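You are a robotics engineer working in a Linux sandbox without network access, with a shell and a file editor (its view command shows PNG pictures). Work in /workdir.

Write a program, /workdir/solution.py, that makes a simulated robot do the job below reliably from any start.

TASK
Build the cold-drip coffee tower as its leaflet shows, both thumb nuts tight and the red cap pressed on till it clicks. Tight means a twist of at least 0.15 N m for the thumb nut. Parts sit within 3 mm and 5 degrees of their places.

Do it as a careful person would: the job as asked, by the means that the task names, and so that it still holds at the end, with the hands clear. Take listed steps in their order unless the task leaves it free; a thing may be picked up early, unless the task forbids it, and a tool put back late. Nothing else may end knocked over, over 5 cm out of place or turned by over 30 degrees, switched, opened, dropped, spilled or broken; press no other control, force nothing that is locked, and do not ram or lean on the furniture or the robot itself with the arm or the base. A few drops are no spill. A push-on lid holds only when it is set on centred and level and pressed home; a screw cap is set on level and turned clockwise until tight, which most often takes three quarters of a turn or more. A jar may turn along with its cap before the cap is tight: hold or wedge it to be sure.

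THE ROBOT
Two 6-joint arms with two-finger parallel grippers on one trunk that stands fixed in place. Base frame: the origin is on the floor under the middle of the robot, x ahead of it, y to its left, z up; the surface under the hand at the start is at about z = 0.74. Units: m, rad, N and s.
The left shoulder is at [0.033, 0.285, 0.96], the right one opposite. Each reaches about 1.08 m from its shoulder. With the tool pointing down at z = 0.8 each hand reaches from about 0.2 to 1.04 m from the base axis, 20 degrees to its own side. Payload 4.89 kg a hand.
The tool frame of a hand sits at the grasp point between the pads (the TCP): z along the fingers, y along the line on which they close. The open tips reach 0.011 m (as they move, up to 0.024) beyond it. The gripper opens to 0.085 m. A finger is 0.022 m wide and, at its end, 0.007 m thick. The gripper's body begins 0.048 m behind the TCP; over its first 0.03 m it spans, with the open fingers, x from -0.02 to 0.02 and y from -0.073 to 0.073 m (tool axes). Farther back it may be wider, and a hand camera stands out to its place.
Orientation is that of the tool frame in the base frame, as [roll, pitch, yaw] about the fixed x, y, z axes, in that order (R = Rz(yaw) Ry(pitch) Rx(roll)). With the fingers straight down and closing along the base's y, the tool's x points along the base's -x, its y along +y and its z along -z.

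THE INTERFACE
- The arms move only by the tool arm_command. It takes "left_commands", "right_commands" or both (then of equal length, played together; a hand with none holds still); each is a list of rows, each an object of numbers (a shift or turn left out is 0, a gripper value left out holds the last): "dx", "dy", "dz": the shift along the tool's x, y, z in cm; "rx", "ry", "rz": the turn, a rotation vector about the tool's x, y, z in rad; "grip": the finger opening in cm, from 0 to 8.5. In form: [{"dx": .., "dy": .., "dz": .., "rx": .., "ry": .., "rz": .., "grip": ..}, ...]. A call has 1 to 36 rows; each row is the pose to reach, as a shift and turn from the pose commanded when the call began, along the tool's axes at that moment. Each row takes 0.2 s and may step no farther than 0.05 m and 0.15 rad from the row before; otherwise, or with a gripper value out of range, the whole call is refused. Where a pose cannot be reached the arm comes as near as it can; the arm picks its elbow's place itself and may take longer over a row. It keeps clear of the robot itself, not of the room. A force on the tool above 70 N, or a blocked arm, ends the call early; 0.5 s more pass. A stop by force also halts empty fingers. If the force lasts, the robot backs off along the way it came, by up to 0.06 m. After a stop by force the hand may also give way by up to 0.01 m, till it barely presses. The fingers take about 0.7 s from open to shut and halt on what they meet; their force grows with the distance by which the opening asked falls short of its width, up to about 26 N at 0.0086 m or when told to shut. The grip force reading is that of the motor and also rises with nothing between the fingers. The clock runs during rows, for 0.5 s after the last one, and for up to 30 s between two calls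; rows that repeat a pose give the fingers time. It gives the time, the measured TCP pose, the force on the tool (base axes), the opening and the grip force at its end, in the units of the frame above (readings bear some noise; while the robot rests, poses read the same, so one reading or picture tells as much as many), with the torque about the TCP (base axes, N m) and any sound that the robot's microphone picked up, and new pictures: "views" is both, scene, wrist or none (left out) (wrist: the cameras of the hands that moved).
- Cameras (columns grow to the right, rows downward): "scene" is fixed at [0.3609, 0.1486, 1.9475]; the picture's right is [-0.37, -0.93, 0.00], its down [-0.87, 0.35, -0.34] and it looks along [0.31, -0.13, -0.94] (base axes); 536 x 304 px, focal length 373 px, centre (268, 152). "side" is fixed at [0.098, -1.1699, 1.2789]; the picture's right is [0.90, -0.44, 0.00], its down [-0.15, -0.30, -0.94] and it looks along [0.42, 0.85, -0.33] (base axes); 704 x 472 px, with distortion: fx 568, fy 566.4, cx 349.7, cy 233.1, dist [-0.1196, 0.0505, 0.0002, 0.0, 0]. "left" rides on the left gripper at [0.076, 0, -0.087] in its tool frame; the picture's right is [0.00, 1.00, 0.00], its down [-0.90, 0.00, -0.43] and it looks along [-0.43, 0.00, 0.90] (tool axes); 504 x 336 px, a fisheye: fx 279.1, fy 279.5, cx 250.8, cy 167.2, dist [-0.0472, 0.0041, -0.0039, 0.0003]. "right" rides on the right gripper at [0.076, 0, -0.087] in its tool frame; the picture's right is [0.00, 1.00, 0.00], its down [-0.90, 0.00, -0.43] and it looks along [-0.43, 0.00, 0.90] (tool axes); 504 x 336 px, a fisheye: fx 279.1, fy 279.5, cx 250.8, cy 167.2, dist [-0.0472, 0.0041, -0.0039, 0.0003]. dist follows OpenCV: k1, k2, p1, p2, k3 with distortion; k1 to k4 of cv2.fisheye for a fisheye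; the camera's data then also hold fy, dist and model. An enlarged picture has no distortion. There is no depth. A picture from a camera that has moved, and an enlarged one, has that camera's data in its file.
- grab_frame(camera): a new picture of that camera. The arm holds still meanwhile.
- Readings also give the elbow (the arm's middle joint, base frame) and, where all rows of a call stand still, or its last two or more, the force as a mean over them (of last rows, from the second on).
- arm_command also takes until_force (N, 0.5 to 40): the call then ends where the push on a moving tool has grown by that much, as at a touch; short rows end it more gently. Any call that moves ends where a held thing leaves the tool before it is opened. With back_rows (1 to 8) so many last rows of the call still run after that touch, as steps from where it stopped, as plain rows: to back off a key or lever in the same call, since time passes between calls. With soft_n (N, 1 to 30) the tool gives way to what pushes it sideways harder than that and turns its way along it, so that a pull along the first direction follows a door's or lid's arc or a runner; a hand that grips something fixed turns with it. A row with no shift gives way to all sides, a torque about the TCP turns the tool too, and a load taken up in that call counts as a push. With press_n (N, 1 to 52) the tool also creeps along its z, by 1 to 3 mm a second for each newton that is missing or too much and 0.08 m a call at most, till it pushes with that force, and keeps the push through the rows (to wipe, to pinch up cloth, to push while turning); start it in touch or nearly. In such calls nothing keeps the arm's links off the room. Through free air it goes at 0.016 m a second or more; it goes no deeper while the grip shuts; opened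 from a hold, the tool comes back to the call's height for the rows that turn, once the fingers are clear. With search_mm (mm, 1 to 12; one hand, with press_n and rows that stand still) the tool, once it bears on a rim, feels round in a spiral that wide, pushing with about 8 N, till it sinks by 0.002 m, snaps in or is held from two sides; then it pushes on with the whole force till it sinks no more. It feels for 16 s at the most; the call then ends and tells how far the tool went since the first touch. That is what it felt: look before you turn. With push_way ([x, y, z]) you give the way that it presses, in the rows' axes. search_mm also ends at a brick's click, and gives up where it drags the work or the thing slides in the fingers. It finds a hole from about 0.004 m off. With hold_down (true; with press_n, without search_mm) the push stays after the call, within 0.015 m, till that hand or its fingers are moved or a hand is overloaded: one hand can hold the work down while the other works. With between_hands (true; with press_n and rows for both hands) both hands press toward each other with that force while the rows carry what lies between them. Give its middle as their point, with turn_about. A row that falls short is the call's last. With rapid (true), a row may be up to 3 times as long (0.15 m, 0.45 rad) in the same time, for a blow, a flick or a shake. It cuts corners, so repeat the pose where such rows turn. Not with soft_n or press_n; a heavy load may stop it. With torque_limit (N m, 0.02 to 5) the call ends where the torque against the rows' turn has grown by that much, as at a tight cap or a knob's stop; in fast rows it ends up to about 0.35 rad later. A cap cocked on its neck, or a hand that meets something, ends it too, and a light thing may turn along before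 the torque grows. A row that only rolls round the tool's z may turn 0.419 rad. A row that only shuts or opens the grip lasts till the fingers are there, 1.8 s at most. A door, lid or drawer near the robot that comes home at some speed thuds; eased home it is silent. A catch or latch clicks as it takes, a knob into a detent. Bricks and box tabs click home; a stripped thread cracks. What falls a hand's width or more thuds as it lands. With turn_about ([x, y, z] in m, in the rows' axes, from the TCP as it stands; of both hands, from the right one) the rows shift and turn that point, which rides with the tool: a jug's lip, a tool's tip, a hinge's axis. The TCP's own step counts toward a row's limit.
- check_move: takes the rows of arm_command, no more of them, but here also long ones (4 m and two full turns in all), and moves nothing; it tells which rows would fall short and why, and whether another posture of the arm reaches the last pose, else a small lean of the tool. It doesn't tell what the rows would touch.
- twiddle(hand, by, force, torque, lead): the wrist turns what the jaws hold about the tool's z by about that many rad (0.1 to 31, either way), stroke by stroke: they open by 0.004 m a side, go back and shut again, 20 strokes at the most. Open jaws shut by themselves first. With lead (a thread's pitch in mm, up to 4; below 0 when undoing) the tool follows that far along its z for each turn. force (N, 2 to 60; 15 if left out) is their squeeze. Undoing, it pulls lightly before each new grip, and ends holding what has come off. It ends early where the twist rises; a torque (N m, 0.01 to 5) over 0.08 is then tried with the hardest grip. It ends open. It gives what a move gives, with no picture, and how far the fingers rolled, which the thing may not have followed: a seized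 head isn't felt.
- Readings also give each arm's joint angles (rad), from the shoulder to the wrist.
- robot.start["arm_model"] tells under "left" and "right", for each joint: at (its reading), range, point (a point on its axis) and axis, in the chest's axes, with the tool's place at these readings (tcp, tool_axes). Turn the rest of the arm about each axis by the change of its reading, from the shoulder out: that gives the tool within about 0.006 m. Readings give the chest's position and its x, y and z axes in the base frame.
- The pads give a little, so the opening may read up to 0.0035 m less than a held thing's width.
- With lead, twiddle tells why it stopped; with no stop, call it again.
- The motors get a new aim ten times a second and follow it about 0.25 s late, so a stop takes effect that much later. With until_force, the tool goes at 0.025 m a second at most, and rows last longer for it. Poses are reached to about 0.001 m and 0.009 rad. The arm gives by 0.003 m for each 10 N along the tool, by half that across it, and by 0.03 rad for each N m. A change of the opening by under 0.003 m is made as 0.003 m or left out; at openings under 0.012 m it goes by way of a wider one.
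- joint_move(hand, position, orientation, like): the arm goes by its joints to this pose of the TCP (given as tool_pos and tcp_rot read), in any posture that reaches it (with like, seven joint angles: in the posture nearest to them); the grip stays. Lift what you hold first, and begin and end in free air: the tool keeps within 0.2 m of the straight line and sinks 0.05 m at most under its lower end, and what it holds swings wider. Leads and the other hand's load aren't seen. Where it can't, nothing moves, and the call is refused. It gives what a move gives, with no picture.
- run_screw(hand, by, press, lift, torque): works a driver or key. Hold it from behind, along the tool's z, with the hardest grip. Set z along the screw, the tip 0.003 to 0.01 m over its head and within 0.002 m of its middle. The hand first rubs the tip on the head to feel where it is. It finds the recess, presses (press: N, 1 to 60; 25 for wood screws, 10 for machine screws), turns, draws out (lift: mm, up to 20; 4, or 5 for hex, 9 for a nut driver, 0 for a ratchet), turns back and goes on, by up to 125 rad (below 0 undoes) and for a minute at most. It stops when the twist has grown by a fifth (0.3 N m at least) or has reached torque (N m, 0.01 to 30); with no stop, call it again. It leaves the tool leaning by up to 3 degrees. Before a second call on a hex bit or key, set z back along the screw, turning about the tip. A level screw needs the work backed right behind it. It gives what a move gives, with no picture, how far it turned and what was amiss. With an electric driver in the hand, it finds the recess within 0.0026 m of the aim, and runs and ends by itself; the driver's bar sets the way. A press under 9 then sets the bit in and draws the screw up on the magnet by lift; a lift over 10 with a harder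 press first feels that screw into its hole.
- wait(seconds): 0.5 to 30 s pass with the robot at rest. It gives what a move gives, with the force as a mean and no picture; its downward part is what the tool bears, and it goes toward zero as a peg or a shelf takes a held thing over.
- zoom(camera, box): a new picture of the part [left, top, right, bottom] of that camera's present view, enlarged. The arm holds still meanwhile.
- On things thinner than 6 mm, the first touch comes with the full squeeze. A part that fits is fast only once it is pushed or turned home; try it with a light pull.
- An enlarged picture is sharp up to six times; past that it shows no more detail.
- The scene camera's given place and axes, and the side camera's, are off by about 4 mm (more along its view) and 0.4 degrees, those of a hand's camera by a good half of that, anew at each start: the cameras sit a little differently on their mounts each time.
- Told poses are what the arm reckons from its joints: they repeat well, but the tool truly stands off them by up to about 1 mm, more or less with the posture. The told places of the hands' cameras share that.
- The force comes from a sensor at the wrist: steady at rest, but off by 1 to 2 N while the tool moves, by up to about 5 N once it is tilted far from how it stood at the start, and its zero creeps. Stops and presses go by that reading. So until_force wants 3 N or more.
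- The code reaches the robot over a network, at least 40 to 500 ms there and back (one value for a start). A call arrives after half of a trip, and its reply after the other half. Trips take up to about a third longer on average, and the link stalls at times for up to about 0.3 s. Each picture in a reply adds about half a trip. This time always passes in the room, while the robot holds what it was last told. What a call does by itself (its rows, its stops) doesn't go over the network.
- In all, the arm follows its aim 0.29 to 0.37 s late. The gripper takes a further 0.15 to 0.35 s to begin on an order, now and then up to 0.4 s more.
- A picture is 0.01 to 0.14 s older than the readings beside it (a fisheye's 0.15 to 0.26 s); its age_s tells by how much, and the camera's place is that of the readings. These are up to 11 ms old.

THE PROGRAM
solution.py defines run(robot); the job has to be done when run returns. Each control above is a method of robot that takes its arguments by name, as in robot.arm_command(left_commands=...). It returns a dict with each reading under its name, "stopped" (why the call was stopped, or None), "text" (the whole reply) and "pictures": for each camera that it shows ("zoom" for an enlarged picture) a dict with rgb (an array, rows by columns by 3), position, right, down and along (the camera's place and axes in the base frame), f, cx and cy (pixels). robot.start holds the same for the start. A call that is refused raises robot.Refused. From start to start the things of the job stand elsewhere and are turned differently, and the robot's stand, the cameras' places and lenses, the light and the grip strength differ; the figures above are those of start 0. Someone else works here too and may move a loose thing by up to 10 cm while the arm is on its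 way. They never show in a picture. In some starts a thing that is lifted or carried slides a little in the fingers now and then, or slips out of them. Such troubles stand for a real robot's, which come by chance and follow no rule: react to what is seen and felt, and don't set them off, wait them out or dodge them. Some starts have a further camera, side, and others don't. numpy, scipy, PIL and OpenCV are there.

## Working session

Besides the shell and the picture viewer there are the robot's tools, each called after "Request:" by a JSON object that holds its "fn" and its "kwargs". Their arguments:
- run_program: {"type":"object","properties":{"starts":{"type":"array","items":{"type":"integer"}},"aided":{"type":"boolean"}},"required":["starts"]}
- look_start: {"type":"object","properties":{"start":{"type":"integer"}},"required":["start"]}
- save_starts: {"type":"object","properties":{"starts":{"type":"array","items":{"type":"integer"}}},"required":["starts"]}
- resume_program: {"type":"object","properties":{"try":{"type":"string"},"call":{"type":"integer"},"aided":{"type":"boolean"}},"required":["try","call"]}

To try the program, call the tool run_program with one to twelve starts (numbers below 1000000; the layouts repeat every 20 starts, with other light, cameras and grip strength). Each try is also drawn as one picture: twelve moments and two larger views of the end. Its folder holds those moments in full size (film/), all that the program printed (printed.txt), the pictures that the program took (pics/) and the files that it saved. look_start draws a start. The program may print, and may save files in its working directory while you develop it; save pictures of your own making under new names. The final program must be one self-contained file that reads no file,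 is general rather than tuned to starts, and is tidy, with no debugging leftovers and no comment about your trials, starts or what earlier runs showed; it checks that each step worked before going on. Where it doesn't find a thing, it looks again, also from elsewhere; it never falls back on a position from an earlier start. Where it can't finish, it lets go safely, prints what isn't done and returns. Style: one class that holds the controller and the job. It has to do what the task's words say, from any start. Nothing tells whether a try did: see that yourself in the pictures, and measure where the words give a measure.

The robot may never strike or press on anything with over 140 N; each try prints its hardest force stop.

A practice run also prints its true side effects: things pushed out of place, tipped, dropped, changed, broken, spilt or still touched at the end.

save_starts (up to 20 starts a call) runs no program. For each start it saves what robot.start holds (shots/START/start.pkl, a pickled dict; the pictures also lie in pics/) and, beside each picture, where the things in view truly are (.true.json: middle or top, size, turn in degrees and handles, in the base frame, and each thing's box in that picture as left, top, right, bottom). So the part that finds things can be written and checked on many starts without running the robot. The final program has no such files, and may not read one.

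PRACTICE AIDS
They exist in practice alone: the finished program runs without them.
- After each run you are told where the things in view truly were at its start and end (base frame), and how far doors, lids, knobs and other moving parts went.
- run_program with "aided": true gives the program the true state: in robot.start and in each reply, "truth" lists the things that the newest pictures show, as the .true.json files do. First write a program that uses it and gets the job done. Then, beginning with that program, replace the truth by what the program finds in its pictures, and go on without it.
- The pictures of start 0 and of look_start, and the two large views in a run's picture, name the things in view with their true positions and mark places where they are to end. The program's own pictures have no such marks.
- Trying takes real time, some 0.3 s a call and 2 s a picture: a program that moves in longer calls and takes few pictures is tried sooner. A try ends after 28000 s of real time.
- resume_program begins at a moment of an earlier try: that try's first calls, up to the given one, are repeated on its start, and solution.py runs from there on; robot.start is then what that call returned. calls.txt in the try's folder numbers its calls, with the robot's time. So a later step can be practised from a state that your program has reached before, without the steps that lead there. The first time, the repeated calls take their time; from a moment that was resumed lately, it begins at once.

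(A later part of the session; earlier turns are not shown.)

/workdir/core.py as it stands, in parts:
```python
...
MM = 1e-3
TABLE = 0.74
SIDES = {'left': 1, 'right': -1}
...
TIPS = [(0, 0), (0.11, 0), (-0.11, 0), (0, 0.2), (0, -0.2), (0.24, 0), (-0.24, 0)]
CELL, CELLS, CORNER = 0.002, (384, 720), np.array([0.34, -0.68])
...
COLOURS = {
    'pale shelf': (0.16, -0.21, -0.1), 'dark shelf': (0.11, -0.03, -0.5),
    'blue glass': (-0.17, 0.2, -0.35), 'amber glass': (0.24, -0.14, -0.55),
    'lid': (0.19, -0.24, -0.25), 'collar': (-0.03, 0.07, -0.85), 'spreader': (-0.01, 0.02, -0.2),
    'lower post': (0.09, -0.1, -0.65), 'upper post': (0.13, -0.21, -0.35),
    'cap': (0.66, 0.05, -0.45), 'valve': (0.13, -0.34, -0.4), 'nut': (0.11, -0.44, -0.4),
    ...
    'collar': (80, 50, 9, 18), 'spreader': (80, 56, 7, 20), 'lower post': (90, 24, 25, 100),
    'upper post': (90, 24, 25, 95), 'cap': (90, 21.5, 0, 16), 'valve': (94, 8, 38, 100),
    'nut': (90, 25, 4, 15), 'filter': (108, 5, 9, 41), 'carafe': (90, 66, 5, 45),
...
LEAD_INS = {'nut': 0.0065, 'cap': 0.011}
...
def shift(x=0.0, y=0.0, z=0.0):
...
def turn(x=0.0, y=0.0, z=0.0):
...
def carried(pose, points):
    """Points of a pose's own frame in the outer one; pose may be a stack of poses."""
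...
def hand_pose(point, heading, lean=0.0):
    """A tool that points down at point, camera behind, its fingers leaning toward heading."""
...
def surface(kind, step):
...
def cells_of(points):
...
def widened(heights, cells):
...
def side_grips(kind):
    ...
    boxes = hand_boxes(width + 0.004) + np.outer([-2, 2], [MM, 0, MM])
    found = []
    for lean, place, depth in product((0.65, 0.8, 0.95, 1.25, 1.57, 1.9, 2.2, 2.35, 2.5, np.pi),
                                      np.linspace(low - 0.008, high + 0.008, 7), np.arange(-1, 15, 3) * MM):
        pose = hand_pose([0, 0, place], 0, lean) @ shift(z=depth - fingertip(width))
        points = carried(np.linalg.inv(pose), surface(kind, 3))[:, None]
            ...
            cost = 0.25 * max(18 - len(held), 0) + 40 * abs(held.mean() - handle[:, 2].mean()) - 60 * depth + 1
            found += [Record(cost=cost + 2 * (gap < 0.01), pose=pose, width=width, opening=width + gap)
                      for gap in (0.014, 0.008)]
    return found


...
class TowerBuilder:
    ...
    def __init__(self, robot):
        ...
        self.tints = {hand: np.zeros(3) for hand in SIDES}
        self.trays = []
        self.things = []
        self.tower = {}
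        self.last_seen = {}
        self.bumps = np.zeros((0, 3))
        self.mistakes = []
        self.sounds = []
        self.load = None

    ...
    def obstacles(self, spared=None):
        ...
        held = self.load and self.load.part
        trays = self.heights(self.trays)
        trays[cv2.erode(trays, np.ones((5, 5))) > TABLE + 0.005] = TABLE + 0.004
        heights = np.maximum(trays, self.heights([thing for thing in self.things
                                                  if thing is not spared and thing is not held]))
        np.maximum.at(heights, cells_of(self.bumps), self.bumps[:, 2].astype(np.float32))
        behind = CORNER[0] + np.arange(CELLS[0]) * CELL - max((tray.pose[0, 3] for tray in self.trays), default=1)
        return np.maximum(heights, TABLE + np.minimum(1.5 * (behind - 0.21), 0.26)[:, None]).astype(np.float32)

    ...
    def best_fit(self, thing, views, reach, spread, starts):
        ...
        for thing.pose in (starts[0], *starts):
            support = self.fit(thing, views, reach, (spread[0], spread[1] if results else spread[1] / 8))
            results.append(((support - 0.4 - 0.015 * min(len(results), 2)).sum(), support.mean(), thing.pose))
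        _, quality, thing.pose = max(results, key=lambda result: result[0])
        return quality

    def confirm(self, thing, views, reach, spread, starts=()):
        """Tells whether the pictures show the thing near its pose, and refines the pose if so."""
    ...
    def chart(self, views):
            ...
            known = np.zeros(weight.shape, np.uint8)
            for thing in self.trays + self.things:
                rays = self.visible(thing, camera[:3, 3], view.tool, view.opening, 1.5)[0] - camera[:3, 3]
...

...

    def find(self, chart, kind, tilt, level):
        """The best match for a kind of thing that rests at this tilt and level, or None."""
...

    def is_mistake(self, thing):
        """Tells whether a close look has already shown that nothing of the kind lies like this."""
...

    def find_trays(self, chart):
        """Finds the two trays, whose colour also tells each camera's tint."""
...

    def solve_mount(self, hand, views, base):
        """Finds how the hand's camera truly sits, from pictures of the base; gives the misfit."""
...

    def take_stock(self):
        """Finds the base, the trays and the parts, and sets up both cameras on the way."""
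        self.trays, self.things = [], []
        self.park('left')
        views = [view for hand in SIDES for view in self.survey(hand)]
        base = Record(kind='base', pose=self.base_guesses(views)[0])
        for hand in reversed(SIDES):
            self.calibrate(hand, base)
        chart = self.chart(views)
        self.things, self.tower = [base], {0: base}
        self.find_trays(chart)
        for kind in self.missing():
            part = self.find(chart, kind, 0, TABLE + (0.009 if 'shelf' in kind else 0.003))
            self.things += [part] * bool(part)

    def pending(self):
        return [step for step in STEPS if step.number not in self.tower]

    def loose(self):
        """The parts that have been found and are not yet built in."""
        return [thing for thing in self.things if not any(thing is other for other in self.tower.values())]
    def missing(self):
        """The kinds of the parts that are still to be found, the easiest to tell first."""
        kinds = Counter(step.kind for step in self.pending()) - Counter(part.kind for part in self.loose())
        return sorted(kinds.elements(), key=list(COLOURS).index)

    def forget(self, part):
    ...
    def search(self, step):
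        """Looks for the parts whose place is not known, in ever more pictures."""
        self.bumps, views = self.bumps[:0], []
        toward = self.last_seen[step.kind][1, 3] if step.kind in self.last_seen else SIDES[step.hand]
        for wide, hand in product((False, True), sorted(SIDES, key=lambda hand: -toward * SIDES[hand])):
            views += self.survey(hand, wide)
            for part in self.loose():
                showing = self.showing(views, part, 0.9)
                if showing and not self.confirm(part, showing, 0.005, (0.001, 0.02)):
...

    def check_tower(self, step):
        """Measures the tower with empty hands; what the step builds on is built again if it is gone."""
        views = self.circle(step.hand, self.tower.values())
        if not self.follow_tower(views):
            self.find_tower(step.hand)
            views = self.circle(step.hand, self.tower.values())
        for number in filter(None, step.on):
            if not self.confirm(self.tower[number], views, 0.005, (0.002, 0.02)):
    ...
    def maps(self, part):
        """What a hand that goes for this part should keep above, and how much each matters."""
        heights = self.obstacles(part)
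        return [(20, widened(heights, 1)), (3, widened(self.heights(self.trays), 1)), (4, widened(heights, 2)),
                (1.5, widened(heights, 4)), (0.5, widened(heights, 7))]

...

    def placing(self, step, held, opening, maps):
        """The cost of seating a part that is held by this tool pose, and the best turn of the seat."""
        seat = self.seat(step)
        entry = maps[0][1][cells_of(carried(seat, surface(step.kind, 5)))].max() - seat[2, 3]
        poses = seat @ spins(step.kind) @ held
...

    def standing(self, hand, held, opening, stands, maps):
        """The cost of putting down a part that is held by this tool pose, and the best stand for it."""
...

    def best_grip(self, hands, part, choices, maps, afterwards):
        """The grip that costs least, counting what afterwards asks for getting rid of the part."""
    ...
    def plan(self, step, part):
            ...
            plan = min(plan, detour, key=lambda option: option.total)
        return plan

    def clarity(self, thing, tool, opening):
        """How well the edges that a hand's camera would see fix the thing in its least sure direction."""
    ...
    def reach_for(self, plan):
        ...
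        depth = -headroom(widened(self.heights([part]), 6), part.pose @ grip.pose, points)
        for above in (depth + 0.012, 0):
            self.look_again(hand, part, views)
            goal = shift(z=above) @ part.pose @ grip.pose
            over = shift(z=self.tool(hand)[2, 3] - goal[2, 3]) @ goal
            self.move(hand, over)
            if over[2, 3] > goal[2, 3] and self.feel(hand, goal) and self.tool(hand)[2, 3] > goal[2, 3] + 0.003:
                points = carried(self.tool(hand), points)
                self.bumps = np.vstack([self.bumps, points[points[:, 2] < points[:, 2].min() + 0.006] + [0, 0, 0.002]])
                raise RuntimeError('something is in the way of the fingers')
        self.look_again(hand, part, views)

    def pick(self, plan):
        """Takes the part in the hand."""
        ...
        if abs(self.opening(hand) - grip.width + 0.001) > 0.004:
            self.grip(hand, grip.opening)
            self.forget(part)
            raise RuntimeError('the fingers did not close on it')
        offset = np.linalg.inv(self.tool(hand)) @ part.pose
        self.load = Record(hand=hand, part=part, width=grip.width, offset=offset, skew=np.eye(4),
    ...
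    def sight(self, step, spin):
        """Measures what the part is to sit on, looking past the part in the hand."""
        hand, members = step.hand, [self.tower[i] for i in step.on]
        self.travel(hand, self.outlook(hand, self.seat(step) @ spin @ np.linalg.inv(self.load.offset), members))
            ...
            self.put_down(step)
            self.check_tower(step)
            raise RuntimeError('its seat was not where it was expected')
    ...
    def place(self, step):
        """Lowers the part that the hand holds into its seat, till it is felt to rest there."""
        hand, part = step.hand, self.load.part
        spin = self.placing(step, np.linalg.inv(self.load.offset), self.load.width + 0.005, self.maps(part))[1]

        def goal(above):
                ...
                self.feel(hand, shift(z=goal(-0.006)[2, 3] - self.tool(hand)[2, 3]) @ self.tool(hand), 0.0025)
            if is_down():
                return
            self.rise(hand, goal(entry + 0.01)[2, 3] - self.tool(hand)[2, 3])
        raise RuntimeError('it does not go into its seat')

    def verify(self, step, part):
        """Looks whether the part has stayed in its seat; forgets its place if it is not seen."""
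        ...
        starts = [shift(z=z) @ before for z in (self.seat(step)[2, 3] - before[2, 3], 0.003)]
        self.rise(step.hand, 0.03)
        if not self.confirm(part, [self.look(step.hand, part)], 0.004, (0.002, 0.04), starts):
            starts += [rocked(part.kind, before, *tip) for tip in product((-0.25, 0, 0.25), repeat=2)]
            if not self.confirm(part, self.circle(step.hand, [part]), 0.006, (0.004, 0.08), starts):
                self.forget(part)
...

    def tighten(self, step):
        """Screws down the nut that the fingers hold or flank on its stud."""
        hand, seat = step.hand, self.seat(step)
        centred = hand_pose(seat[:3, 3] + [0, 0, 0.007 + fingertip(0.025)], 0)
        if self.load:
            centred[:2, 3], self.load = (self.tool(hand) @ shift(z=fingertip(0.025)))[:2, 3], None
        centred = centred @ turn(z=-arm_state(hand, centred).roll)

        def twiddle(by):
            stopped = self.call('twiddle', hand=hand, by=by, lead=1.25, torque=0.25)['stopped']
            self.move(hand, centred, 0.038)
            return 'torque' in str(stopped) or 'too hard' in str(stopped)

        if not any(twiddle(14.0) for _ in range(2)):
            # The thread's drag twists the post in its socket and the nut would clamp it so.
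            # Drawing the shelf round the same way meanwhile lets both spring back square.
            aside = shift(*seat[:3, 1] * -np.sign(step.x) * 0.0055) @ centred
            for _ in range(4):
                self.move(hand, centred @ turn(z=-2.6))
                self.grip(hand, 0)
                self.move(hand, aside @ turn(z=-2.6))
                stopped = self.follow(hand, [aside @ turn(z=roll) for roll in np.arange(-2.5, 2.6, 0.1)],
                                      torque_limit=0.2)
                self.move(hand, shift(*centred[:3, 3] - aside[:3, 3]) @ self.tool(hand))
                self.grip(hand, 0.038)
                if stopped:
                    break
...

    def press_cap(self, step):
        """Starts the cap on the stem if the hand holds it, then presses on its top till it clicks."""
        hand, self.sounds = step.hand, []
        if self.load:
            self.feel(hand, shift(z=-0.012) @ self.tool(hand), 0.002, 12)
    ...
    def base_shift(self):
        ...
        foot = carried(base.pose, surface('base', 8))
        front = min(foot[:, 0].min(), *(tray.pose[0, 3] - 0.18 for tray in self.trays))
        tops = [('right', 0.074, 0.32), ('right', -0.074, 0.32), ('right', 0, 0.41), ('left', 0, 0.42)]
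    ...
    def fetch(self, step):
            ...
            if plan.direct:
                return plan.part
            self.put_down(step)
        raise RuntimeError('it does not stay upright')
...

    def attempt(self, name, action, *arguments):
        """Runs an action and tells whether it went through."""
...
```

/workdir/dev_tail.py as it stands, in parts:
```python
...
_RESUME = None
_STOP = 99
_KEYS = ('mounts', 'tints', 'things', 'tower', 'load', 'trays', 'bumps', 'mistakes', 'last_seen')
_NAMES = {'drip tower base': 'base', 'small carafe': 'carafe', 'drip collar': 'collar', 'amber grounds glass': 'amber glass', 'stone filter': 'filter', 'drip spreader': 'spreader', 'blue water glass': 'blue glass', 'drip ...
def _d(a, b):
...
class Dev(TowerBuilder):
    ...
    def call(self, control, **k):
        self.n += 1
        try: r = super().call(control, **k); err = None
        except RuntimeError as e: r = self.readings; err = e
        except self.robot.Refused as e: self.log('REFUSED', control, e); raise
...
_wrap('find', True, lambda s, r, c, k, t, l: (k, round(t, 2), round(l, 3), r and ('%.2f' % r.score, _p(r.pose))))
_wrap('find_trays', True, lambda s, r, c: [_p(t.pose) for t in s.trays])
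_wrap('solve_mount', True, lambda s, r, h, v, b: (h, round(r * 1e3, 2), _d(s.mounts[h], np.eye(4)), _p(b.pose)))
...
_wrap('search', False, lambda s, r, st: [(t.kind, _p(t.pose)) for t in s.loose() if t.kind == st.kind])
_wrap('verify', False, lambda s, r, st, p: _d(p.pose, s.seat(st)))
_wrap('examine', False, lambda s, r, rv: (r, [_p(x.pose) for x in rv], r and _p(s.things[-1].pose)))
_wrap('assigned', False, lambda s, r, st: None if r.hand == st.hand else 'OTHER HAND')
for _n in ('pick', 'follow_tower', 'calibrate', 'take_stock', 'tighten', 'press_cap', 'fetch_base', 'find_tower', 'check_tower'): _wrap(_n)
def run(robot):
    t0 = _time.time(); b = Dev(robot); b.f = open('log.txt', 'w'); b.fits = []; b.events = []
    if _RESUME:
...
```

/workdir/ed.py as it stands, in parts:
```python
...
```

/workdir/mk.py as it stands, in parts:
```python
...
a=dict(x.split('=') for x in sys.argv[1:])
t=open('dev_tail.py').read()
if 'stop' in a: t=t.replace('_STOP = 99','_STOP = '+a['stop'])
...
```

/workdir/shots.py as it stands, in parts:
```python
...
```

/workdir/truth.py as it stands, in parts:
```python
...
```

```bash
cd /workdir && cp core.py core_v4.py && cat > e1.py <<'EOF'
from ed import Ed
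e=Ed()
e.rep("'valve': (94, 8, 38, 100)","'valve': (94, 8, 38, 128)")
e.rep("""    found = []
    for lean, place, depth in product((0.65, 0.8, 0.95, 1.25, 1.57, 1.9, 2.2, 2.35, 2.5, np.pi),
                                      np.linspace(low - 0.008, high + 0.008, 7), np.arange(-1, 15, 3) * MM):
""","""    places, found = np.linspace(low - 0.008, high + 0.008, 7 + int((high - low) / 0.015)), []
    for lean, place, depth in product((0.3, 0.5, 0.65, 0.8, 0.95, 1.25, 1.57, 1.9, 2.2, 2.35, 2.5, 2.8, np.pi),
                                      places, np.arange(-7, 15, 3) * MM):
""")
e.rep("""            found += [Record(cost=cost + 2 * (gap < 0.01), pose=pose, width=width, opening=width + gap)
                      for gap in (0.014, 0.008)]
""","""            found += [Record(cost=cost + 2 * (gap < 0.01) + 0.3 * (roll == 0), pose=pose @ turn(z=roll),
                             width=width, opening=width + gap) for gap in (0.014, 0.008) for roll in (0, np.pi)]
""")
e.rep("        self.bumps = np.zeros((0, 3))\n","        self.failed_grips = []\n")
e.rep("        np.maximum.at(heights, cells_of(self.bumps), self.bumps[:, 2].astype(np.float32))\n","")
e.rep("""            support = self.fit(thing, views, reach, (spread[0], spread[1] if results else spread[1] / 8))
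""","""            support = self.fit(thing, views, reach, (spread[0], spread[1] if results else spread[1] / 8))
            on_table = settled(thing.kind, thing.pose, TABLE)
            if on_table[2, 3] > thing.pose[2, 3] + 0.0007:
                thing.pose = on_table
                support = self.fit(thing, views, reach / 2, (0.0002, spread[1] / 8))
""")
e.cut("    def find_trays(self, chart):","    def solve_mount",'''    def find_tray(self, hand, views):
        """Finds the tray on the hand's side in the pictures of that hand."""
        views = [view for view in views if view.hand == hand]
        self.trays.pop(hand, None)
        pose = max((pose for _, pose in self.guesses(self.chart(views), 'tray', rests('tray', 0, TABLE), 30)),
                   key=lambda pose: pose[1, 3] * SIDES[hand] > 0.05)
        self.trays[hand] = tray = Record(kind='tray', pose=pose)
        self.fit(tray, self.showing(views, tray), 0.005, (0.0002, 0.001))

''')
e.save()
EOF
grep -h "find_trays" runs/02[012]_*/log.txt | cut -c1-150; grep -h " find -> " runs/02[12]_*/log.txt | awk '$1<80' | sed -e "s/.*find -> //" | awk -F"'" '{print $2, $4}' | sort | awk '{k=$1; v=$NF; if (NF==3) k=$1" "$2; a[k]=a[k]" "v} END {for (k in a) print k":"a[k]}'
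```

```text
  61   103  find_trays -> ['(808.9 330.5 740.0 t0.0)', '(771.3 -314.1 740.0 t0.0)'] 
  62   115  find_trays -> ['(768.7 469.8 740.0 t0.0)', '(770.8 -164.6 740.0 t0.0)'] 
  62    95  find_trays -> ['(710.4 397.5 740.0 t0.0)', '(719.1 -265.4 740.0 t0.0)'] 
  62   102  find_trays -> ['(719.6 464.8 740.0 t0.0)', '(718.7 -165.6 740.0 t0.0)'] 
  62   103  find_trays -> ['(768.8 414.2 740.0 t0.0)', '(772.0 -217.0 740.0 t0.0)'] 
  62   115  find_trays -> ['(768.9 470.2 740.0 t0.0)', '(770.7 -164.0 740.0 t0.0)'] 
  62   125  find_trays -> ['(669.7 414.6 740.0 t0.0)', '(669.5 -215.0 740.0 t0.0)'] 
  62    98  find_trays -> ['(778.7 480.9 740.0 t0.0)', '(771.5 -165.5 740.1 t0.0)'] 
  62   104  find_trays -> ['(841.4 374.5 740.0 t0.0)', '(820.7 -265.7 740.0 t0.0)'] 
  62   108  find_trays -> ['(799.8 385.9 740.0 t0.0)', '(773.0 -266.1 740.0 t0.0)'] 
  62   100  find_trays -> ['(668.9 313.9 740.0 t0.0)', '(670.8 -320.1 740.0 t0.0)'] 
  62   114  find_trays -> ['(769.8 470.1 740.0 t0.0)', '(771.0 -164.3 740.0 t0.0)'] 
  62   124  find_trays -> ['(622.9 365.2 740.0 t0.0)', '(620.4 -263.9 740.0 t0.0)'] 
  62   124  find_trays -> ['(670.2 414.4 740.0 t0.0)', '(670.0 -215.1 740.0 t0.0)'] 
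  62    98  find_trays -> ['(779.4 480.6 740.0 t0.0)', '(771.2 -166.7 740.0 t0.0)'] 
  61   113  find_trays -> ['(643.8 436.1 740.0 t0.0)', '(622.2 -217.2 740.0 t0.0)'] 
  62   106  find_trays -> ['(840.6 374.3 740.0 t0.0)', '(820.7 -265.7 740.1 t0.0)'] 
  61   120  find_trays -> ['(769.7 415.2 740.0 t0.0)', '(770.6 -214.5 740.0 t0.0)'] 
upper post: 0.15 0.34 0.39 0.39 0.42 0.45 0.46 0.47 0.48 0.48 0.49 0.50 0.50 0.50 0.51 0.51 0.53 0.53 0.53 0.54 0.55 0.56 0.57 0.57 0.57 0.58 0.62 0.64
cap: 0.42 0.46 0.47 0.48 0.49 0.49 0.49 0.51 0.51 0.51 0.53 0.54 0.55 0.72
nut: 0.33 0.33 0.34 0.35 0.39 0.39 0.40 0.41 0.42 0.43 0.44 0.44 0.46 0.46 0.47 0.48 0.49 0.51 0.53 0.53 0.55 0.56 0.57 0.58 0.58 0.59 0.59 0.59
lid: 0.40 0.43 0.47 0.50 0.52 0.53 0.54 0.56 0.57 0.57 0.58 0.60 0.61 0.63
spreader: 0.44 0.49 0.49 0.50 0.51 0.53 0.56 0.57 0.57 0.57 0.59 0.62 0.62 0.68
dark shelf: 0.32 0.46 0.47 0.48 0.50 0.53 0.53 0.54 0.55 0.55 0.56 0.58 0.61 0.65
pale shelf: 0.49 0.50 0.50 0.51 0.53 0.55 0.56 0.57 0.66 0.67 0.70 0.71 0.72 0.73
filter: 0.46 0.49 0.50 0.51 0.53 0.55 0.56 0.56 0.57 0.57 0.58 0.58 0.58 0.60
blue glass: 0.51 0.54 0.58 0.58 0.59 0.59 0.59 0.60 0.62 0.62 0.63 0.64 0.65 0.65
valve: 0.45 0.48 0.48 0.49 0.49 0.51 0.51 0.52 0.52 0.56 0.57 0.58 0.63 0.63
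lower post: 0.18 0.28 0.29 0.31 0.33 0.36 0.36 0.37 0.37 0.38 0.38 0.40 0.41 0.41 0.43 0.44 0.45 0.46 0.47 0.47 0.48 0.48 0.49 0.49 0.50 0.51 0.53 0.56
collar: 0.41 0.59 0.59 0.59 0.61 0.62 0.63 0.63 0.65 0.68 0.68 0.70 0.72 0.73
carafe: 0.21 0.21 0.23 0.23 0.23 0.24 0.24 0.26 0.28 0.31 0.31 0.40 0.41 0.45
amber glass: 0.49 0.54 0.56 0.57 0.57 0.63 0.63 0.64 0.64 0.65 0.66 0.66 0.69 0.71
```

```bash
cd /workdir && cp core_v4.py core.py && cat > e1.py <<'EOF'
from ed import Ed
e=Ed()
e.rep("'valve': (94, 8, 38, 100)","'valve': (94, 8, 38, 128)")
e.rep("""    found = []
    for lean, place, depth in product((0.65, 0.8, 0.95, 1.25, 1.57, 1.9, 2.2, 2.35, 2.5, np.pi),
                                      np.linspace(low - 0.008, high + 0.008, 7), np.arange(-1, 15, 3) * MM):
""","""    places, found = np.linspace(low - 0.008, high + 0.008, 7 + int((high - low) / 0.015)), []
    for lean, place, depth in product((0.3, 0.5, 0.65, 0.8, 0.95, 1.25, 1.57, 1.9, 2.2, 2.35, 2.5, 2.8, np.pi),
                                      places, np.arange(-7, 15, 3) * MM):
""")
e.rep("""            found += [Record(cost=cost + 2 * (gap < 0.01), pose=pose, width=width, opening=width + gap)
                      for gap in (0.014, 0.008)]
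""","""            found += [Record(cost=cost + 2 * (gap < 0.01) + 0.3 * (roll == 0), pose=pose @ turn(z=roll),
                             width=width, opening=width + gap) for gap in (0.014, 0.008) for roll in (0, np.pi)]
""")
e.rep("        self.bumps = np.zeros((0, 3))\n","        self.failed_grips = []\n")
e.rep("        self.trays = []\n","        self.trays = {}\n")
e.rep("        np.maximum.at(heights, cells_of(self.bumps), self.bumps[:, 2].astype(np.float32))\n","")
e.rep("        trays = self.heights(self.trays)\n","        trays = self.heights(self.trays.values())\n")
e.rep("max((tray.pose[0, 3] for tray in self.trays), default=1)","self.middle[0]")
e.rep("        self.things = []\n","        self.middle = np.array([1.0, 0])\n        self.things = []\n")
e.rep("            for thing in self.trays + self.things:","            for thing in [*self.trays.values(), *self.things]:")
e.rep("""            support = self.fit(thing, views, reach, (spread[0], spread[1] if results else spread[1] / 8))
""","""            support = self.fit(thing, views, reach, (spread[0], spread[1] if results else spread[1] / 8))
            on_table = settled(thing.kind, thing.pose, TABLE)
            if on_table[2, 3] > thing.pose[2, 3] + 0.0007:
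                thing.pose = on_table
                support = self.fit(thing, views, reach / 2, (0.0002, spread[1] / 8))
""")
e.cut("    def find(self, chart, kind, tilt, level):","    def is_mistake",'''    def is_apart(self, thing, others):
        """Tells whether the thing's foot stands beside the others, given as a map of heights."""
        points = carried(thing.pose, surface(thing.kind, 5))
        foot = points[points[:, 2] < points[:, 2].min() + 0.01]
        return (others[cells_of(foot)] > foot[:, 2] + 0.006).mean() < 0.25

    def find(self, chart, kind, tilt, level):
        """The best match for a kind of thing that rests at this tilt and level, or None."""
        others, ranked = self.heights(self.things), []
        for match, pose in self.guesses(chart, kind, rests(kind, tilt, level), 30):
            thing = Record(kind=kind, pose=pose)
            colour = self.colour(chart.views, thing)
            if colour is not None and self.is_apart(thing, others):
                unlike = np.sum(((colour - COLOURS[kind]) / [0.06, 0.06, 0.2]) ** 2)
                away = np.linalg.norm(pose[:2, 3] - self.last_seen.get(kind, pose)[:2, 3])
                ranked.append((match / (1 + unlike / 8) ** 2 / (1 + (away / 0.2) ** 2), thing))
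        ranked.sort(key=lambda entry: -entry[0])
        found = []
        for match, thing in ranked[:4]:
            if match > 0.5 * ranked[0][0]:
                starts = [rocked(kind, thing.pose, *tip) for tip in TIPS]
                quality = self.best_fit(thing, self.showing(chart.views, thing), 0.007, (0.004, 0.06), starts)
                thing.score = match ** 0.5 * quality ** 2
                if thing.score > 0.1 and self.is_apart(thing, others) and not self.is_mistake(thing):
                    found.append(thing)
        return max(found, key=lambda thing: thing.score, default=None)

    def find_parts(self, chart):
        """Finds the parts that stand upright in the trays; of two claims to one spot the clearer wins."""
        def find(kind):
            return self.find(chart, kind, 0, TABLE + (0.009 if 'shelf' in kind else 0.003))

        finds = {kind: find(kind) for kind in COLOURS}
        while any(finds.values()):
            part = max(filter(None, finds.values()), key=lambda part: part.score)
            if self.is_apart(part, self.heights(self.things)):
                self.things.append(part)
            finds[part.kind] = find(part.kind) if part.kind in self.missing() else None

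''')
e.cut("    def find_trays(self, chart):","    def solve_mount",'''    def find_tray(self, hand, views):
        """Measures the tray on a hand's side in that hand's pictures, finding it first if need be."""
        tray = self.trays.get(hand)
        if not tray or not self.confirm(tray, self.showing(views, tray), 0.005, (0.0002, 0.001)):
            (_, pose), = self.guesses(self.chart(views), 'tray', rests('tray', 0, TABLE), 1)
            tray = self.trays[hand] = Record(kind='tray', pose=pose)
            self.fit(tray, self.showing(views, tray), 0.005, (0.0002, 0.001))

''')
e.cut("    def take_stock(self):","    def pending",'''    def take_stock(self):
        """Finds the base, the trays and the parts; on the way it learns each camera's place and tint."""
        self.park('left')
        surveys = {hand: self.survey(hand) for hand in SIDES}
        views = sum(surveys.values(), [])
        base = Record(kind='base', pose=self.base_guesses(views)[0])
        for hand in reversed(SIDES):
            self.calibrate(hand, base)
        chart = self.chart(views)
        for hand in SIDES:
            self.find_tray(hand, surveys[hand])
            self.tints[hand] += self.colour(surveys[hand], self.trays[hand])
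        self.middle = np.mean([tray.pose[:2, 3] for tray in self.trays.values()], 0)
        self.things, self.tower = [base], {0: base}
        self.find_parts(chart)
        for step in self.pending():
            if step.kind in self.missing():
                self.search(step)

''')
e.rep("""        self.bumps, views = self.bumps[:0], []
        toward = self.last_seen[step.kind][1, 3] if step.kind in self.last_seen else SIDES[step.hand]
""","""        toward = self.last_seen[step.kind][1, 3] - self.middle[1] if step.kind in self.last_seen else SIDES[step.hand]
        views = []
""")
e.rep("""            views += self.survey(hand, wide)
""","""            views += self.survey(hand, wide)
            self.find_tray(hand, [view for view in views if view.hand == hand])
""")
e.rep("    def check_tower(self, step):","    def check_tower(self, hand, step):")
e.rep("""        views = self.circle(step.hand, self.tower.values())
        if not self.follow_tower(views):
            self.find_tower(step.hand)
            views = self.circle(step.hand, self.tower.values())
""","""        views = self.circle(hand, self.tower.values())
        if not self.follow_tower(views):
            self.find_tower(hand)
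            views = self.circle(hand, self.tower.values())
""")
e.rep("""        heights = self.obstacles(part)
        return [(20, widened(heights, 1)), (3, widened(self.heights(self.trays), 1)), (4, widened(heights, 2)),
""","""        heights, trays = self.obstacles(part), self.heights(self.trays.values())
        return [(20, widened(heights, 1)), (3, widened(trays, 1)), (4, widened(heights, 2)),
""")
e.cut("    def placing(self, step, held, opening, maps):","    def standing(",'''    def placing(self, hand, step, held, width, maps):
        """The cost of seating a part that is held by this tool pose, and the best turn of the seat."""
        seat = self.seat(step)
        entry = maps[0][1][cells_of(carried(seat, surface(step.kind, 5)))].max() - seat[2, 3]
        poses = seat @ spins(step.kind) @ held
        cost = self.awkwardness(hand, poses, width + 0.005, maps, entry + 0.02)
        ahead = shift(z=entry + 0.03) @ poses @ shift(x=-0.07)
        cost += 2 * ~reachable(hand, ahead) * ('shelf' not in step.kind) + 4 * (hand != step.hand)
        return cost.min(), spins(step.kind)[cost.argmin()]

    def least_placing(self, step, maps):
        """For each hand, the cost of seating the step's part with the best of all grips."""
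        return {hand: min(grip.cost + self.placing(hand, step, grip.pose, grip.width, maps)[0]
                          for grip in grips(step.kind)) for hand in SIDES}

    def stands(self, step, found, maps):
        """Poses beside the trays, as upright as the part was found, and how ill each suits the next grip."""
        spots = np.array([shift(*self.middle + [x, y]) for x in np.linspace(-0.14, 0.16, 9)
                          for y in (*np.linspace(-0.135, 0.135, 7), -0.515, 0.515)])
        turns = np.array([turn(z=heading) for heading in np.linspace(0, 2 * np.pi, 16, endpoint=False)])
        grip, points, least = grips(step.kind)[0], surface(step.kind, 8), self.least_placing(step, maps)
        poses, costs = [], []
        for tilt in (tilt for tilt in tilts(step.kind)[:2] if np.cos(tilt) > found[2, 2] - 0.5):
            resting = (spots[:, None] @ turns @ rests(step.kind, tilt, TABLE)[0]).reshape(-1, 4, 4)
            hands = resting @ (hand_pose(points.mean(0), 0, tilt - 0.8) @ shift(z=-0.035) if tilt else grip.pose)
            cost = np.min([self.awkwardness(hand, hands, grip.opening, maps, 0.1) + least[hand] for hand in SIDES], 0)
            cost = cost.reshape(len(spots), -1) - min(least.values())
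            # The valve has no foot to stand on.
            cost = cost + 7 if tilt else cost.min(1, keepdims=True) + 0 * cost + 50 * (step.kind == 'valve')
            x, y = np.moveaxis(carried(resting, points)[..., :2] - self.middle, 2, 0)
            crowded = headroom(widened(maps[-1][1], 7), resting, points) < -0.002
            costs.append(cost.ravel() + 100 * (crowded | (x.min(1) < -0.18) | (abs(y).max(1) > 0.565)))
            poses.append(resting)
        return Record(poses=np.vstack(poses), costs=np.hstack(costs))

''')
e.cut("    def best_grip(self, hands, part, choices, maps, afterwards):","    def clarity(",'''    def failures(self, poses):
        """How many of the grips that have failed in this step each tool pose resembles."""
        return sum((np.linalg.norm(poses[:, :2, 3] - pose[:2, 3], axis=1) < 0.02) & (poses[:, 2, 3] < pose[2, 3] + 0.003)
                   & (abs((poses[:, :3, 1:3] * pose[:3, 1:3]).sum(1)) > 0.88).all(1) for pose in self.failed_grips)

    def best_grip(self, part, choices, maps, afterwards):
        """The hand and grip that cost least, counting what afterwards asks for getting rid of the part."""
        best, poses = Record(total=np.inf), part.pose @ spins(part.kind)
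        lift = max(TABLE + 0.13 - carried(part.pose, surface(part.kind, 5))[:, 2].min(), 0.03)
        for grip, hand in product(sorted(choices, key=lambda grip: grip.cost), SIDES):
            if grip.cost < best.total - 0.3:
                cost = grip.cost + self.awkwardness(hand, poses @ grip.pose, grip.opening, maps, lift)
                cost += 6 * self.failures(poses @ grip.pose)
                total = cost.min() + (afterwards(hand, grip) if cost.min() < min(best.total, 100) else 100)
                if total < best.total:
                    best = Record(total=total, hand=hand, part=part, pose=poses[cost.argmin()], grip=grip)
        return best

    def plan(self, step, part):
        """How to take the part: straight to its seat, or else to a better place on the table."""
        maps = self.maps(part)
        choices = side_grips('valve') if part.kind == 'valve' and part.pose[2, 2] < 0.7 else grips(part.kind)
        plan = self.best_grip(part, choices, maps,
                              lambda hand, grip: self.placing(hand, step, grip.pose, grip.width, maps)[0])
        plan.direct = True
        least = min(self.least_placing(step, maps).values()) if plan.total > 15 else 0
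        if plan.total > least + 15:
            stands = self.stands(step, part.pose, maps)
            detour = self.best_grip(part, grips(part.kind) + side_grips(part.kind), maps,
                                    lambda hand, grip: self.standing(hand, grip.pose, grip.opening, stands, maps)[0])
            detour.direct, detour.total = False, detour.total + least + 12
            plan = min(plan, detour, key=lambda option: option.total)
        return plan

''')
e.cut("        for above in (depth + 0.012, 0):","    def pick(",'''        for above in (depth + 0.012, 0):
            self.look_again(hand, part, views)
            goal = part.pose @ grip.pose
            goal = shift(z=max(above, min(0.001 - headroom(self.obstacles(part), goal, points), 0.003))) @ goal
            over = shift(z=self.tool(hand)[2, 3] - goal[2, 3]) @ goal
            self.move(hand, over)
            if over[2, 3] > goal[2, 3] and self.feel(hand, goal) and self.tool(hand)[2, 3] > goal[2, 3] + 0.003:
                self.failed_grips.append(self.tool(hand))
                raise RuntimeError('something is in the way of the fingers')
        self.look_again(hand, part, views)

''')
e.rep("""            self.grip(hand, grip.opening)
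            self.forget(part)
""","""            self.grip(hand, grip.opening)
            self.failed_grips.append(self.tool(hand))
            self.forget(part)
""")
e.rep("        hand, members = step.hand, [self.tower[i] for i in step.on]","        hand, members = self.load.hand, [self.tower[i] for i in step.on]")
e.rep("            self.check_tower(step)","            self.check_tower(hand, step)")
e.rep("""        hand, part = step.hand, self.load.part
        spin = self.placing(step, np.linalg.inv(self.load.offset), self.load.width + 0.005, self.maps(part))[1]
""","""        hand, part = self.load.hand, self.load.part
        spin = self.placing(hand, step, np.linalg.inv(self.load.offset), self.load.width, self.maps(part))[1]
""")
e.rep("""            if is_down():
                return
""","""            if step.kind == 'nut' and part.pose[2, 3] < self.seat(step)[2, 3] + 0.001:
                self.put_down(step)
                part.pose = part.pose @ shift(z=0.016) @ turn(y=np.pi)
                raise RuntimeError('it is upside down, for its thread does not bear on the stud')
            if is_down():
                return
""")
e.rep("    def verify(self, step, part):","    def verify(self, hand, step, part):")
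e.rep("        self.rise(step.hand, 0.03)\n        if not self.confirm(part, [self.look(step.hand, part)]","        self.rise(hand, 0.03)\n        if not self.confirm(part, [self.look(hand, part)]")
e.rep("self.circle(step.hand, [part])","self.circle(hand, [part])")
e.rep("    def tighten(self, step):","    def tighten(self, hand, step):")
e.rep("        hand, seat = step.hand, self.seat(step)\n","        seat = self.seat(step)\n")
e.rep("    def press_cap(self, step):","    def press_cap(self, hand, step):")
e.rep("        hand, self.sounds = step.hand, []\n","        self.sounds = []\n")
e.rep("*(tray.pose[0, 3] - 0.18 for tray in self.trays))","self.middle[0] - 0.18)")
e.rep("                return plan.part\n","                return plan\n")
e.cut("        if self.load:\n            self.put_down(self.assigned(step))","    def attempt(",'''        if self.load:
            self.put_down(step)
        if len(self.tower) == 1:
            self.fetch_base()
        part = next((part for part in self.loose() if part.kind == step.kind
                     and self.is_in(step, part, LEAD_INS.get(step.kind, 0))), None)
        if part:
            plan = self.best_grip(part, grips(part.kind), self.maps(part), lambda hand, _: 4 * (hand != step.hand))
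            self.reach_for(plan)
        else:
            plan = self.fetch(step)
            self.place(step)
        if step.kind == 'nut':
            self.tighten(plan.hand, step)
        elif step.kind == 'cap':
            self.press_cap(plan.hand, step)
        elif self.load:
            self.release()
        self.verify(plan.hand, step, plan.part)
        self.tower[step.number], self.mistakes, self.failed_grips = plan.part, [], []

''')
e.rep("""        \"\"\"The kinds of the parts that are still to be found, the easiest to tell first.\"\"\"
        kinds = Counter(step.kind for step in self.pending()) - Counter(part.kind for part in self.loose())
        return sorted(kinds.elements(), key=list(COLOURS).index)
""","""        \"\"\"The kinds of the parts that are still to be found.\"\"\"
        kinds = Counter(step.kind for step in self.pending()) - Counter(part.kind for part in self.loose())
        return list(kinds.elements())
""")
e.save()
e=Ed('dev_tail.py')
e.rep("'trays', 'bumps',","'trays', 'middle', 'failed_grips',")
e.rep("_wrap('find_trays', True, lambda s, r, c: [_p(t.pose) for t in s.trays])","_wrap('find_tray', True, lambda s, r, h, v: (_p(s.trays[h].pose), round(np.degrees(np.arctan2(s.trays[h].pose[1, 0], s.trays[h].pose[0, 0])))))")
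e.rep("_wrap('verify', False, lambda s, r, st, p:","_wrap('verify', False, lambda s, r, h, st, p:")
e.rep("_wrap('assigned', False, lambda s, r, st: None if r.hand == st.hand else 'OTHER HAND')\n","")
e.rep("        self.n += 1\n","        self.n += 1\n        if _time.time() - self.t0 > _LIMIT: self.events.append('WATCHDOG'); raise _Stop\n")
e.rep("_STOP = 99\n","_STOP = 99\n_LIMIT = 3600\n")
e.rep("b.fits = []; b.events = []","b.fits = []; b.events = []; b.t0 = t0")
e.save()
EOF
python e1.py && grep -n "step.hand\|bumps\|self.trays" core.py
```

```text
408:        self.trays = {}
516:        trays = self.heights(self.trays.values())
713:            for thing in [*self.trays.values(), *self.things]:
827:        tray = self.trays.get(hand)
830:            tray = self.trays[hand] = Record(kind='tray', pose=pose)
884:            self.tints[hand] += self.colour(surveys[hand], self.trays[hand])
885:        self.middle = np.mean([tray.pose[:2, 3] for tray in self.trays.values()], 0)
932:        toward = self.last_seen[step.kind][1, 3] - self.middle[1] if step.kind in self.last_seen else SIDES[step.hand]
995:        heights, trays = self.obstacles(part), self.heights(self.trays.values())
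1020:        cost += 2 * ~reachable(hand, ahead) * ('shelf' not in step.kind) + 4 * (hand != step.hand)
1403:            plan = self.best_grip(part, grips(part.kind), self.maps(part), lambda hand, _: 4 * (hand != step.hand))
```

```bash
cd /workdir && cat > e2.py <<'EOF'
from ed import Ed
e=Ed()
e.rep("        behind = CORNER[0] + np.arange(CELLS[0]) * CELL - self.middle[0]\n","        farthest = max((tray.pose[0, 3] for tray in self.trays.values()), default=1)\n        behind = CORNER[0] + np.arange(CELLS[0]) * CELL - farthest\n")
e.rep("        self.middle = np.array([1.0, 0])\n","        self.middle = None\n")
e.save()
EOF
python e2.py
cat > st.py <<'EOF'
from off import *
import pickle
def state(run,name):
    b=bot(); n,st=pickle.load(open('runs/%s/state_%s.pkl'%(run,name),'rb')); b.__dict__.update(st)
    if isinstance(b.trays,list):
        b.trays=dict(zip(SIDES,b.trays)); b.middle=np.mean([t.pose[:2,3] for t in b.trays.values()],0)
    return b
def P(a): return '(%.1f %.1f %.1f t%.1f)' % (*(a[:3, 3] * 1e3), np.degrees(np.arccos(np.clip(a[2, 2], -1, 1))))
EOF
cat > stock2.py <<'EOF'
"""offline stock-taking benchmark"""
from st import *
from stock import load
for run in sys.argv[1:]:
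    t0=time.process_time(); b,st,views=load(run); s=int(run.split('start')[1])%20
    chart=b.chart(views); sv={'left':views[:10],'right':views[10:]}
    for h in SIDES:
        b.find_tray(h,sv[h]); b.tints[h]+=b.colour(sv[h],b.trays[h])
    tq=[b.best_fit(Record(kind='tray',pose=b.trays[h].pose),b.showing(sv[h],b.trays[h]),.005,(.0002,.001),[b.trays[h].pose]) for h in SIDES]
    td=[np.linalg.norm(b.trays[h].pose[:2,3]-o.pose[:2,3])*1e3 for h,o in zip(SIDES,st['trays'])]
    base=st['tower'][0]; b.things=[base]; b.tower={0:base}; b.find_parts(chart)
    out=[]
    for t in b.loose():
        d=min([np.linalg.norm(t.pose[:3,3]-o.pose[:3,3]) for o in st['things'] if o.kind==t.kind] or [9])
        if d>.003 or t.score<.25: out.append('%s %.2f off %.1f %s'%(t.kind,t.score,d*1e3,P(t.pose)))
    print(run,'cpu %.0f'%(time.process_time()-t0),'tray q',np.array(tq),np.array(td),'missing',b.missing(),out,flush=True)
EOF
export OMP_NUM_THREADS=1 OPENBLAS_NUM_THREADS=1
(timeout 560 python stock2.py 022_start27 022_start21 022_start25 022_start28 022_start32 > s1.txt 2>&1 &) ; timeout 560 python stock2.py 022_start33 022_start35 022_start44 021_start24 021_start36 > s2.txt 2>&1; sleep 10; cat s1.txt s2.txt
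```

```text
022_start27 cpu 19 tray q [0.82 0.85] [3.42 0.02] missing [] ['upper post 0.48 off 60.0 (740.2 -359.1 745.4 t0.2)', 'lower post 0.19 off 60.1 (740.4 -239.1 744.0 t0.1)']
022_start21 cpu 17 tray q [0.85 0.83] [0.03 0.02] missing [] []
022_start25 cpu 17 tray q [0.86 0.78] [0.01 0.17] missing [] []
022_start28 cpu 18 tray q [0.83 0.89] [0.04 0.02] missing [] []
022_start32 cpu 16 tray q [0.76 0.81] [0.01 0.07] missing [] ['carafe 0.21 off 0.2 (888.8 545.8 744.7 t0.5)']
022_start33 cpu 18 tray q [0.8  0.89] [0.   0.01] missing [] ['carafe 0.20 off 1.4 (760.0 521.8 744.0 t0.0)']
022_start35 cpu 15 tray q [0.82 0.76] [0.12 0.01] missing [] []
022_start44 cpu 17 tray q [0.84 0.75] [0.02 0.12] missing [] ['carafe 0.19 off 0.1 (874.6 487.4 744.4 t0.1)']
021_start24 cpu 16 tray q [0.86 0.71] [0.02 0.08] missing [] ['carafe 0.18 off 0.2 (874.1 486.7 744.3 t0.0)']
021_start36 cpu 15 tray q [0.84 0.81] [2.48 2.94] missing [] ['carafe 0.22 off 0.3 (906.4 452.0 744.7 t0.1)']
```

```bash
cd /workdir && cat > t20.py <<'EOF'
from st import *
from stock import load
for run in sys.argv[1:]:
    b,st,views=load(run); sv={'left':views[:10],'right':views[10:]}
    for h,o in zip(SIDES,st['trays']):
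        b.find_tray(h,sv[h]); t=b.trays[h]; sh=b.showing(sv[h],t)
        a=t.pose; qa=b.fit(t,sh,.001,(.0002,.001)).mean(); qo=b.fit(o,sh,.001,(.0002,.001)).mean()
        q=b.best_fit(t,sh,.004,(.0002,.001),[a@shift(x,y) for x,y in ((0,0),(.0035,0),(-.0035,0),(0,.0035),(0,-.0035))])
        print(run,h,P(a),'%.2f'%qa,'old',P(o.pose),'%.2f'%qo,'multi',P(t.pose),'%.2f'%q)
EOF
python t20.py 022_start27 021_start36
```

```text
022_start27 left (619.5 365.2 740.1 t0.0) 0.82 old (622.9 365.2 740.1 t0.0) 0.80 multi (619.5 365.2 740.2 t0.0) 0.82
022_start27 right (620.4 -263.9 740.0 t0.0) 0.85 old (620.4 -263.9 740.1 t0.0) 0.85 multi (620.4 -263.9 740.1 t0.0) 0.85
021_start36 left (797.3 386.1 740.0 t0.0) 0.84 old (798.8 386.0 740.0 t0.0) 0.72 multi (797.3 386.1 740.0 t0.0) 0.84
021_start36 right (770.0 -266.1 740.0 t0.0) 0.81 old (773.0 -266.1 740.0 t0.0) 0.78 multi (770.0 -266.1 740.1 t0.0) 0.81
```

```bash
cd /workdir && for r in 44 32 35 25; do echo == $r; ls runs/022_start$r | grep state_ | tr '\n' ' ' | tail -c 300; echo; grep -n "TROUBLE\|search ->" runs/022_start$r/log.txt | cut -c1-170 | head -8; done
```

```text
== 44
state_00.pkl state_01.pkl state_02.pkl state_03.pkl state_04.pkl state_04_1.pkl state_04_2.pkl state_04_3.pkl state_04_4.pkl state_04_5.pkl state_04_6.pkl state_04_7.pkl state_04_8.pkl state_04_9.pkl state_end.pkl 
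125: 161   332 TROUBLE it slipped out of the fingers ['place', 'sight', 'travel', 'rise', 'move', 'glide', 'follow']
142: 182   375 search -> [('lower post', '(922.3 -133.5 767.4 t97.4)')] cpu 11
144: 182   375 TROUBLE it is out of reach ['fetch']
161: 203   423 search -> [('lower post', '(922.4 -133.5 767.7 t97.7)')] cpu 10
163: 203   423 TROUBLE it is out of reach ['fetch']
180: 224   471 search -> [('lower post', '(922.5 -133.4 767.4 t97.6)')] cpu 10
182: 224   471 TROUBLE it is out of reach ['fetch']
199: 245   519 search -> [('lower post', '(922.5 -133.6 767.7 t97.7)')] cpu 10
== 32
_02.pkl state_03.pkl state_04.pkl state_05.pkl state_06.pkl state_07.pkl state_08.pkl state_09.pkl state_10.pkl state_11.pkl state_12.pkl state_13.pkl state_13_1.pkl state_13_2.pkl state_13_3.pkl state_13_4.pkl state_13_5.pkl state_13_6.pkl state_13_7.pkl state_13_8.pkl state_13_9.pkl state_end.pkl 
335: 391   794 TROUBLE something is in the way of the fingers ['fetch', 'pick', 'reach_for']
341: 396   811 TROUBLE something is in the way of the fingers ['fetch', 'pick', 'reach_for']
347: 401   828 TROUBLE something is in the way of the fingers ['fetch', 'pick', 'reach_for']
353: 406   844 TROUBLE something is in the way of the fingers ['fetch', 'pick', 'reach_for']
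359: 411   861 TROUBLE something is in the way of the fingers ['fetch', 'pick', 'reach_for']
365: 416   880 TROUBLE something is in the way of the fingers ['fetch', 'pick', 'reach_for']
371: 421   897 TROUBLE something is in the way of the fingers ['fetch', 'pick', 'reach_for']
379: 428   922 TROUBLE something is in the way of the fingers ['fetch', 'pick', 'reach_for']
== 35
_04.pkl state_05.pkl state_06.pkl state_07.pkl state_08.pkl state_09.pkl state_10.pkl state_11.pkl state_12.pkl state_13.pkl state_14.pkl state_15.pkl state_15_1.pkl state_15_2.pkl state_15_3.pkl state_15_4.pkl state_15_5.pkl state_15_6.pkl state_15_7.pkl state_15_8.pkl state_15_9.pkl state_end.pkl 
430: 512  1223 TROUBLE it does not go into its seat ['place']
435: 518  1233 TROUBLE it does not go back to its place ['put_down']
444: 529  1253 TROUBLE it is not where it was seen ['fetch', 'pick', 'reach_for', 'look_again']
455: 549  1288 search -> [('valve', '(751.3 143.4 753.1 t93.9)')] cpu 12
482: 577  1346 TROUBLE something is in the way of the fingers ['fetch', 'pick', 'reach_for']
510: 606  1404 TROUBLE something is in the way of the fingers ['fetch', 'pick', 'reach_for']
520: 616  1428 TROUBLE something is in the way of the fingers ['fetch', 'pick', 'reach_for']
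542: 641  1480 TROUBLE it is not where it was seen ['fetch', 'pick', 'reach_for', 'look_again']
== 25
3.pkl state_04.pkl state_05.pkl state_06.pkl state_07.pkl state_08.pkl state_09.pkl state_10.pkl state_11.pkl state_11_1.pkl state_12.pkl state_13.pkl state_13_1.pkl state_13_2.pkl state_13_3.pkl state_13_4.pkl state_13_5.pkl state_13_6.pkl state_13_7.pkl state_13_8.pkl state_13_9.pkl state_end.pkl 
282: 334   642 TROUBLE it slipped out of the fingers ['place', 'sight', 'travel', 'rise', 'move', 'glide', 'follow']
293: 356   686 search -> [('pale shelf', '(719.6 -164.1 751.8 t0.2)')] cpu 9
376: 444  1018 TROUBLE it slipped out of the fingers ['place', 'sight', 'travel', 'rise', 'move', 'glide', 'follow']
389: 465  1056 search -> [('nut', '(625.0 -274.8 739.7 t0.2)')] cpu 9
442: 533  1442 TROUBLE the nut does not get tight ['tighten']
499: 603  1843 TROUBLE the nut does not get tight ['tighten']
556: 673  2258 TROUBLE the nut does not get tight ['tighten']
598: 731  2639 TROUBLE the nut does not get tight ['tighten']
```

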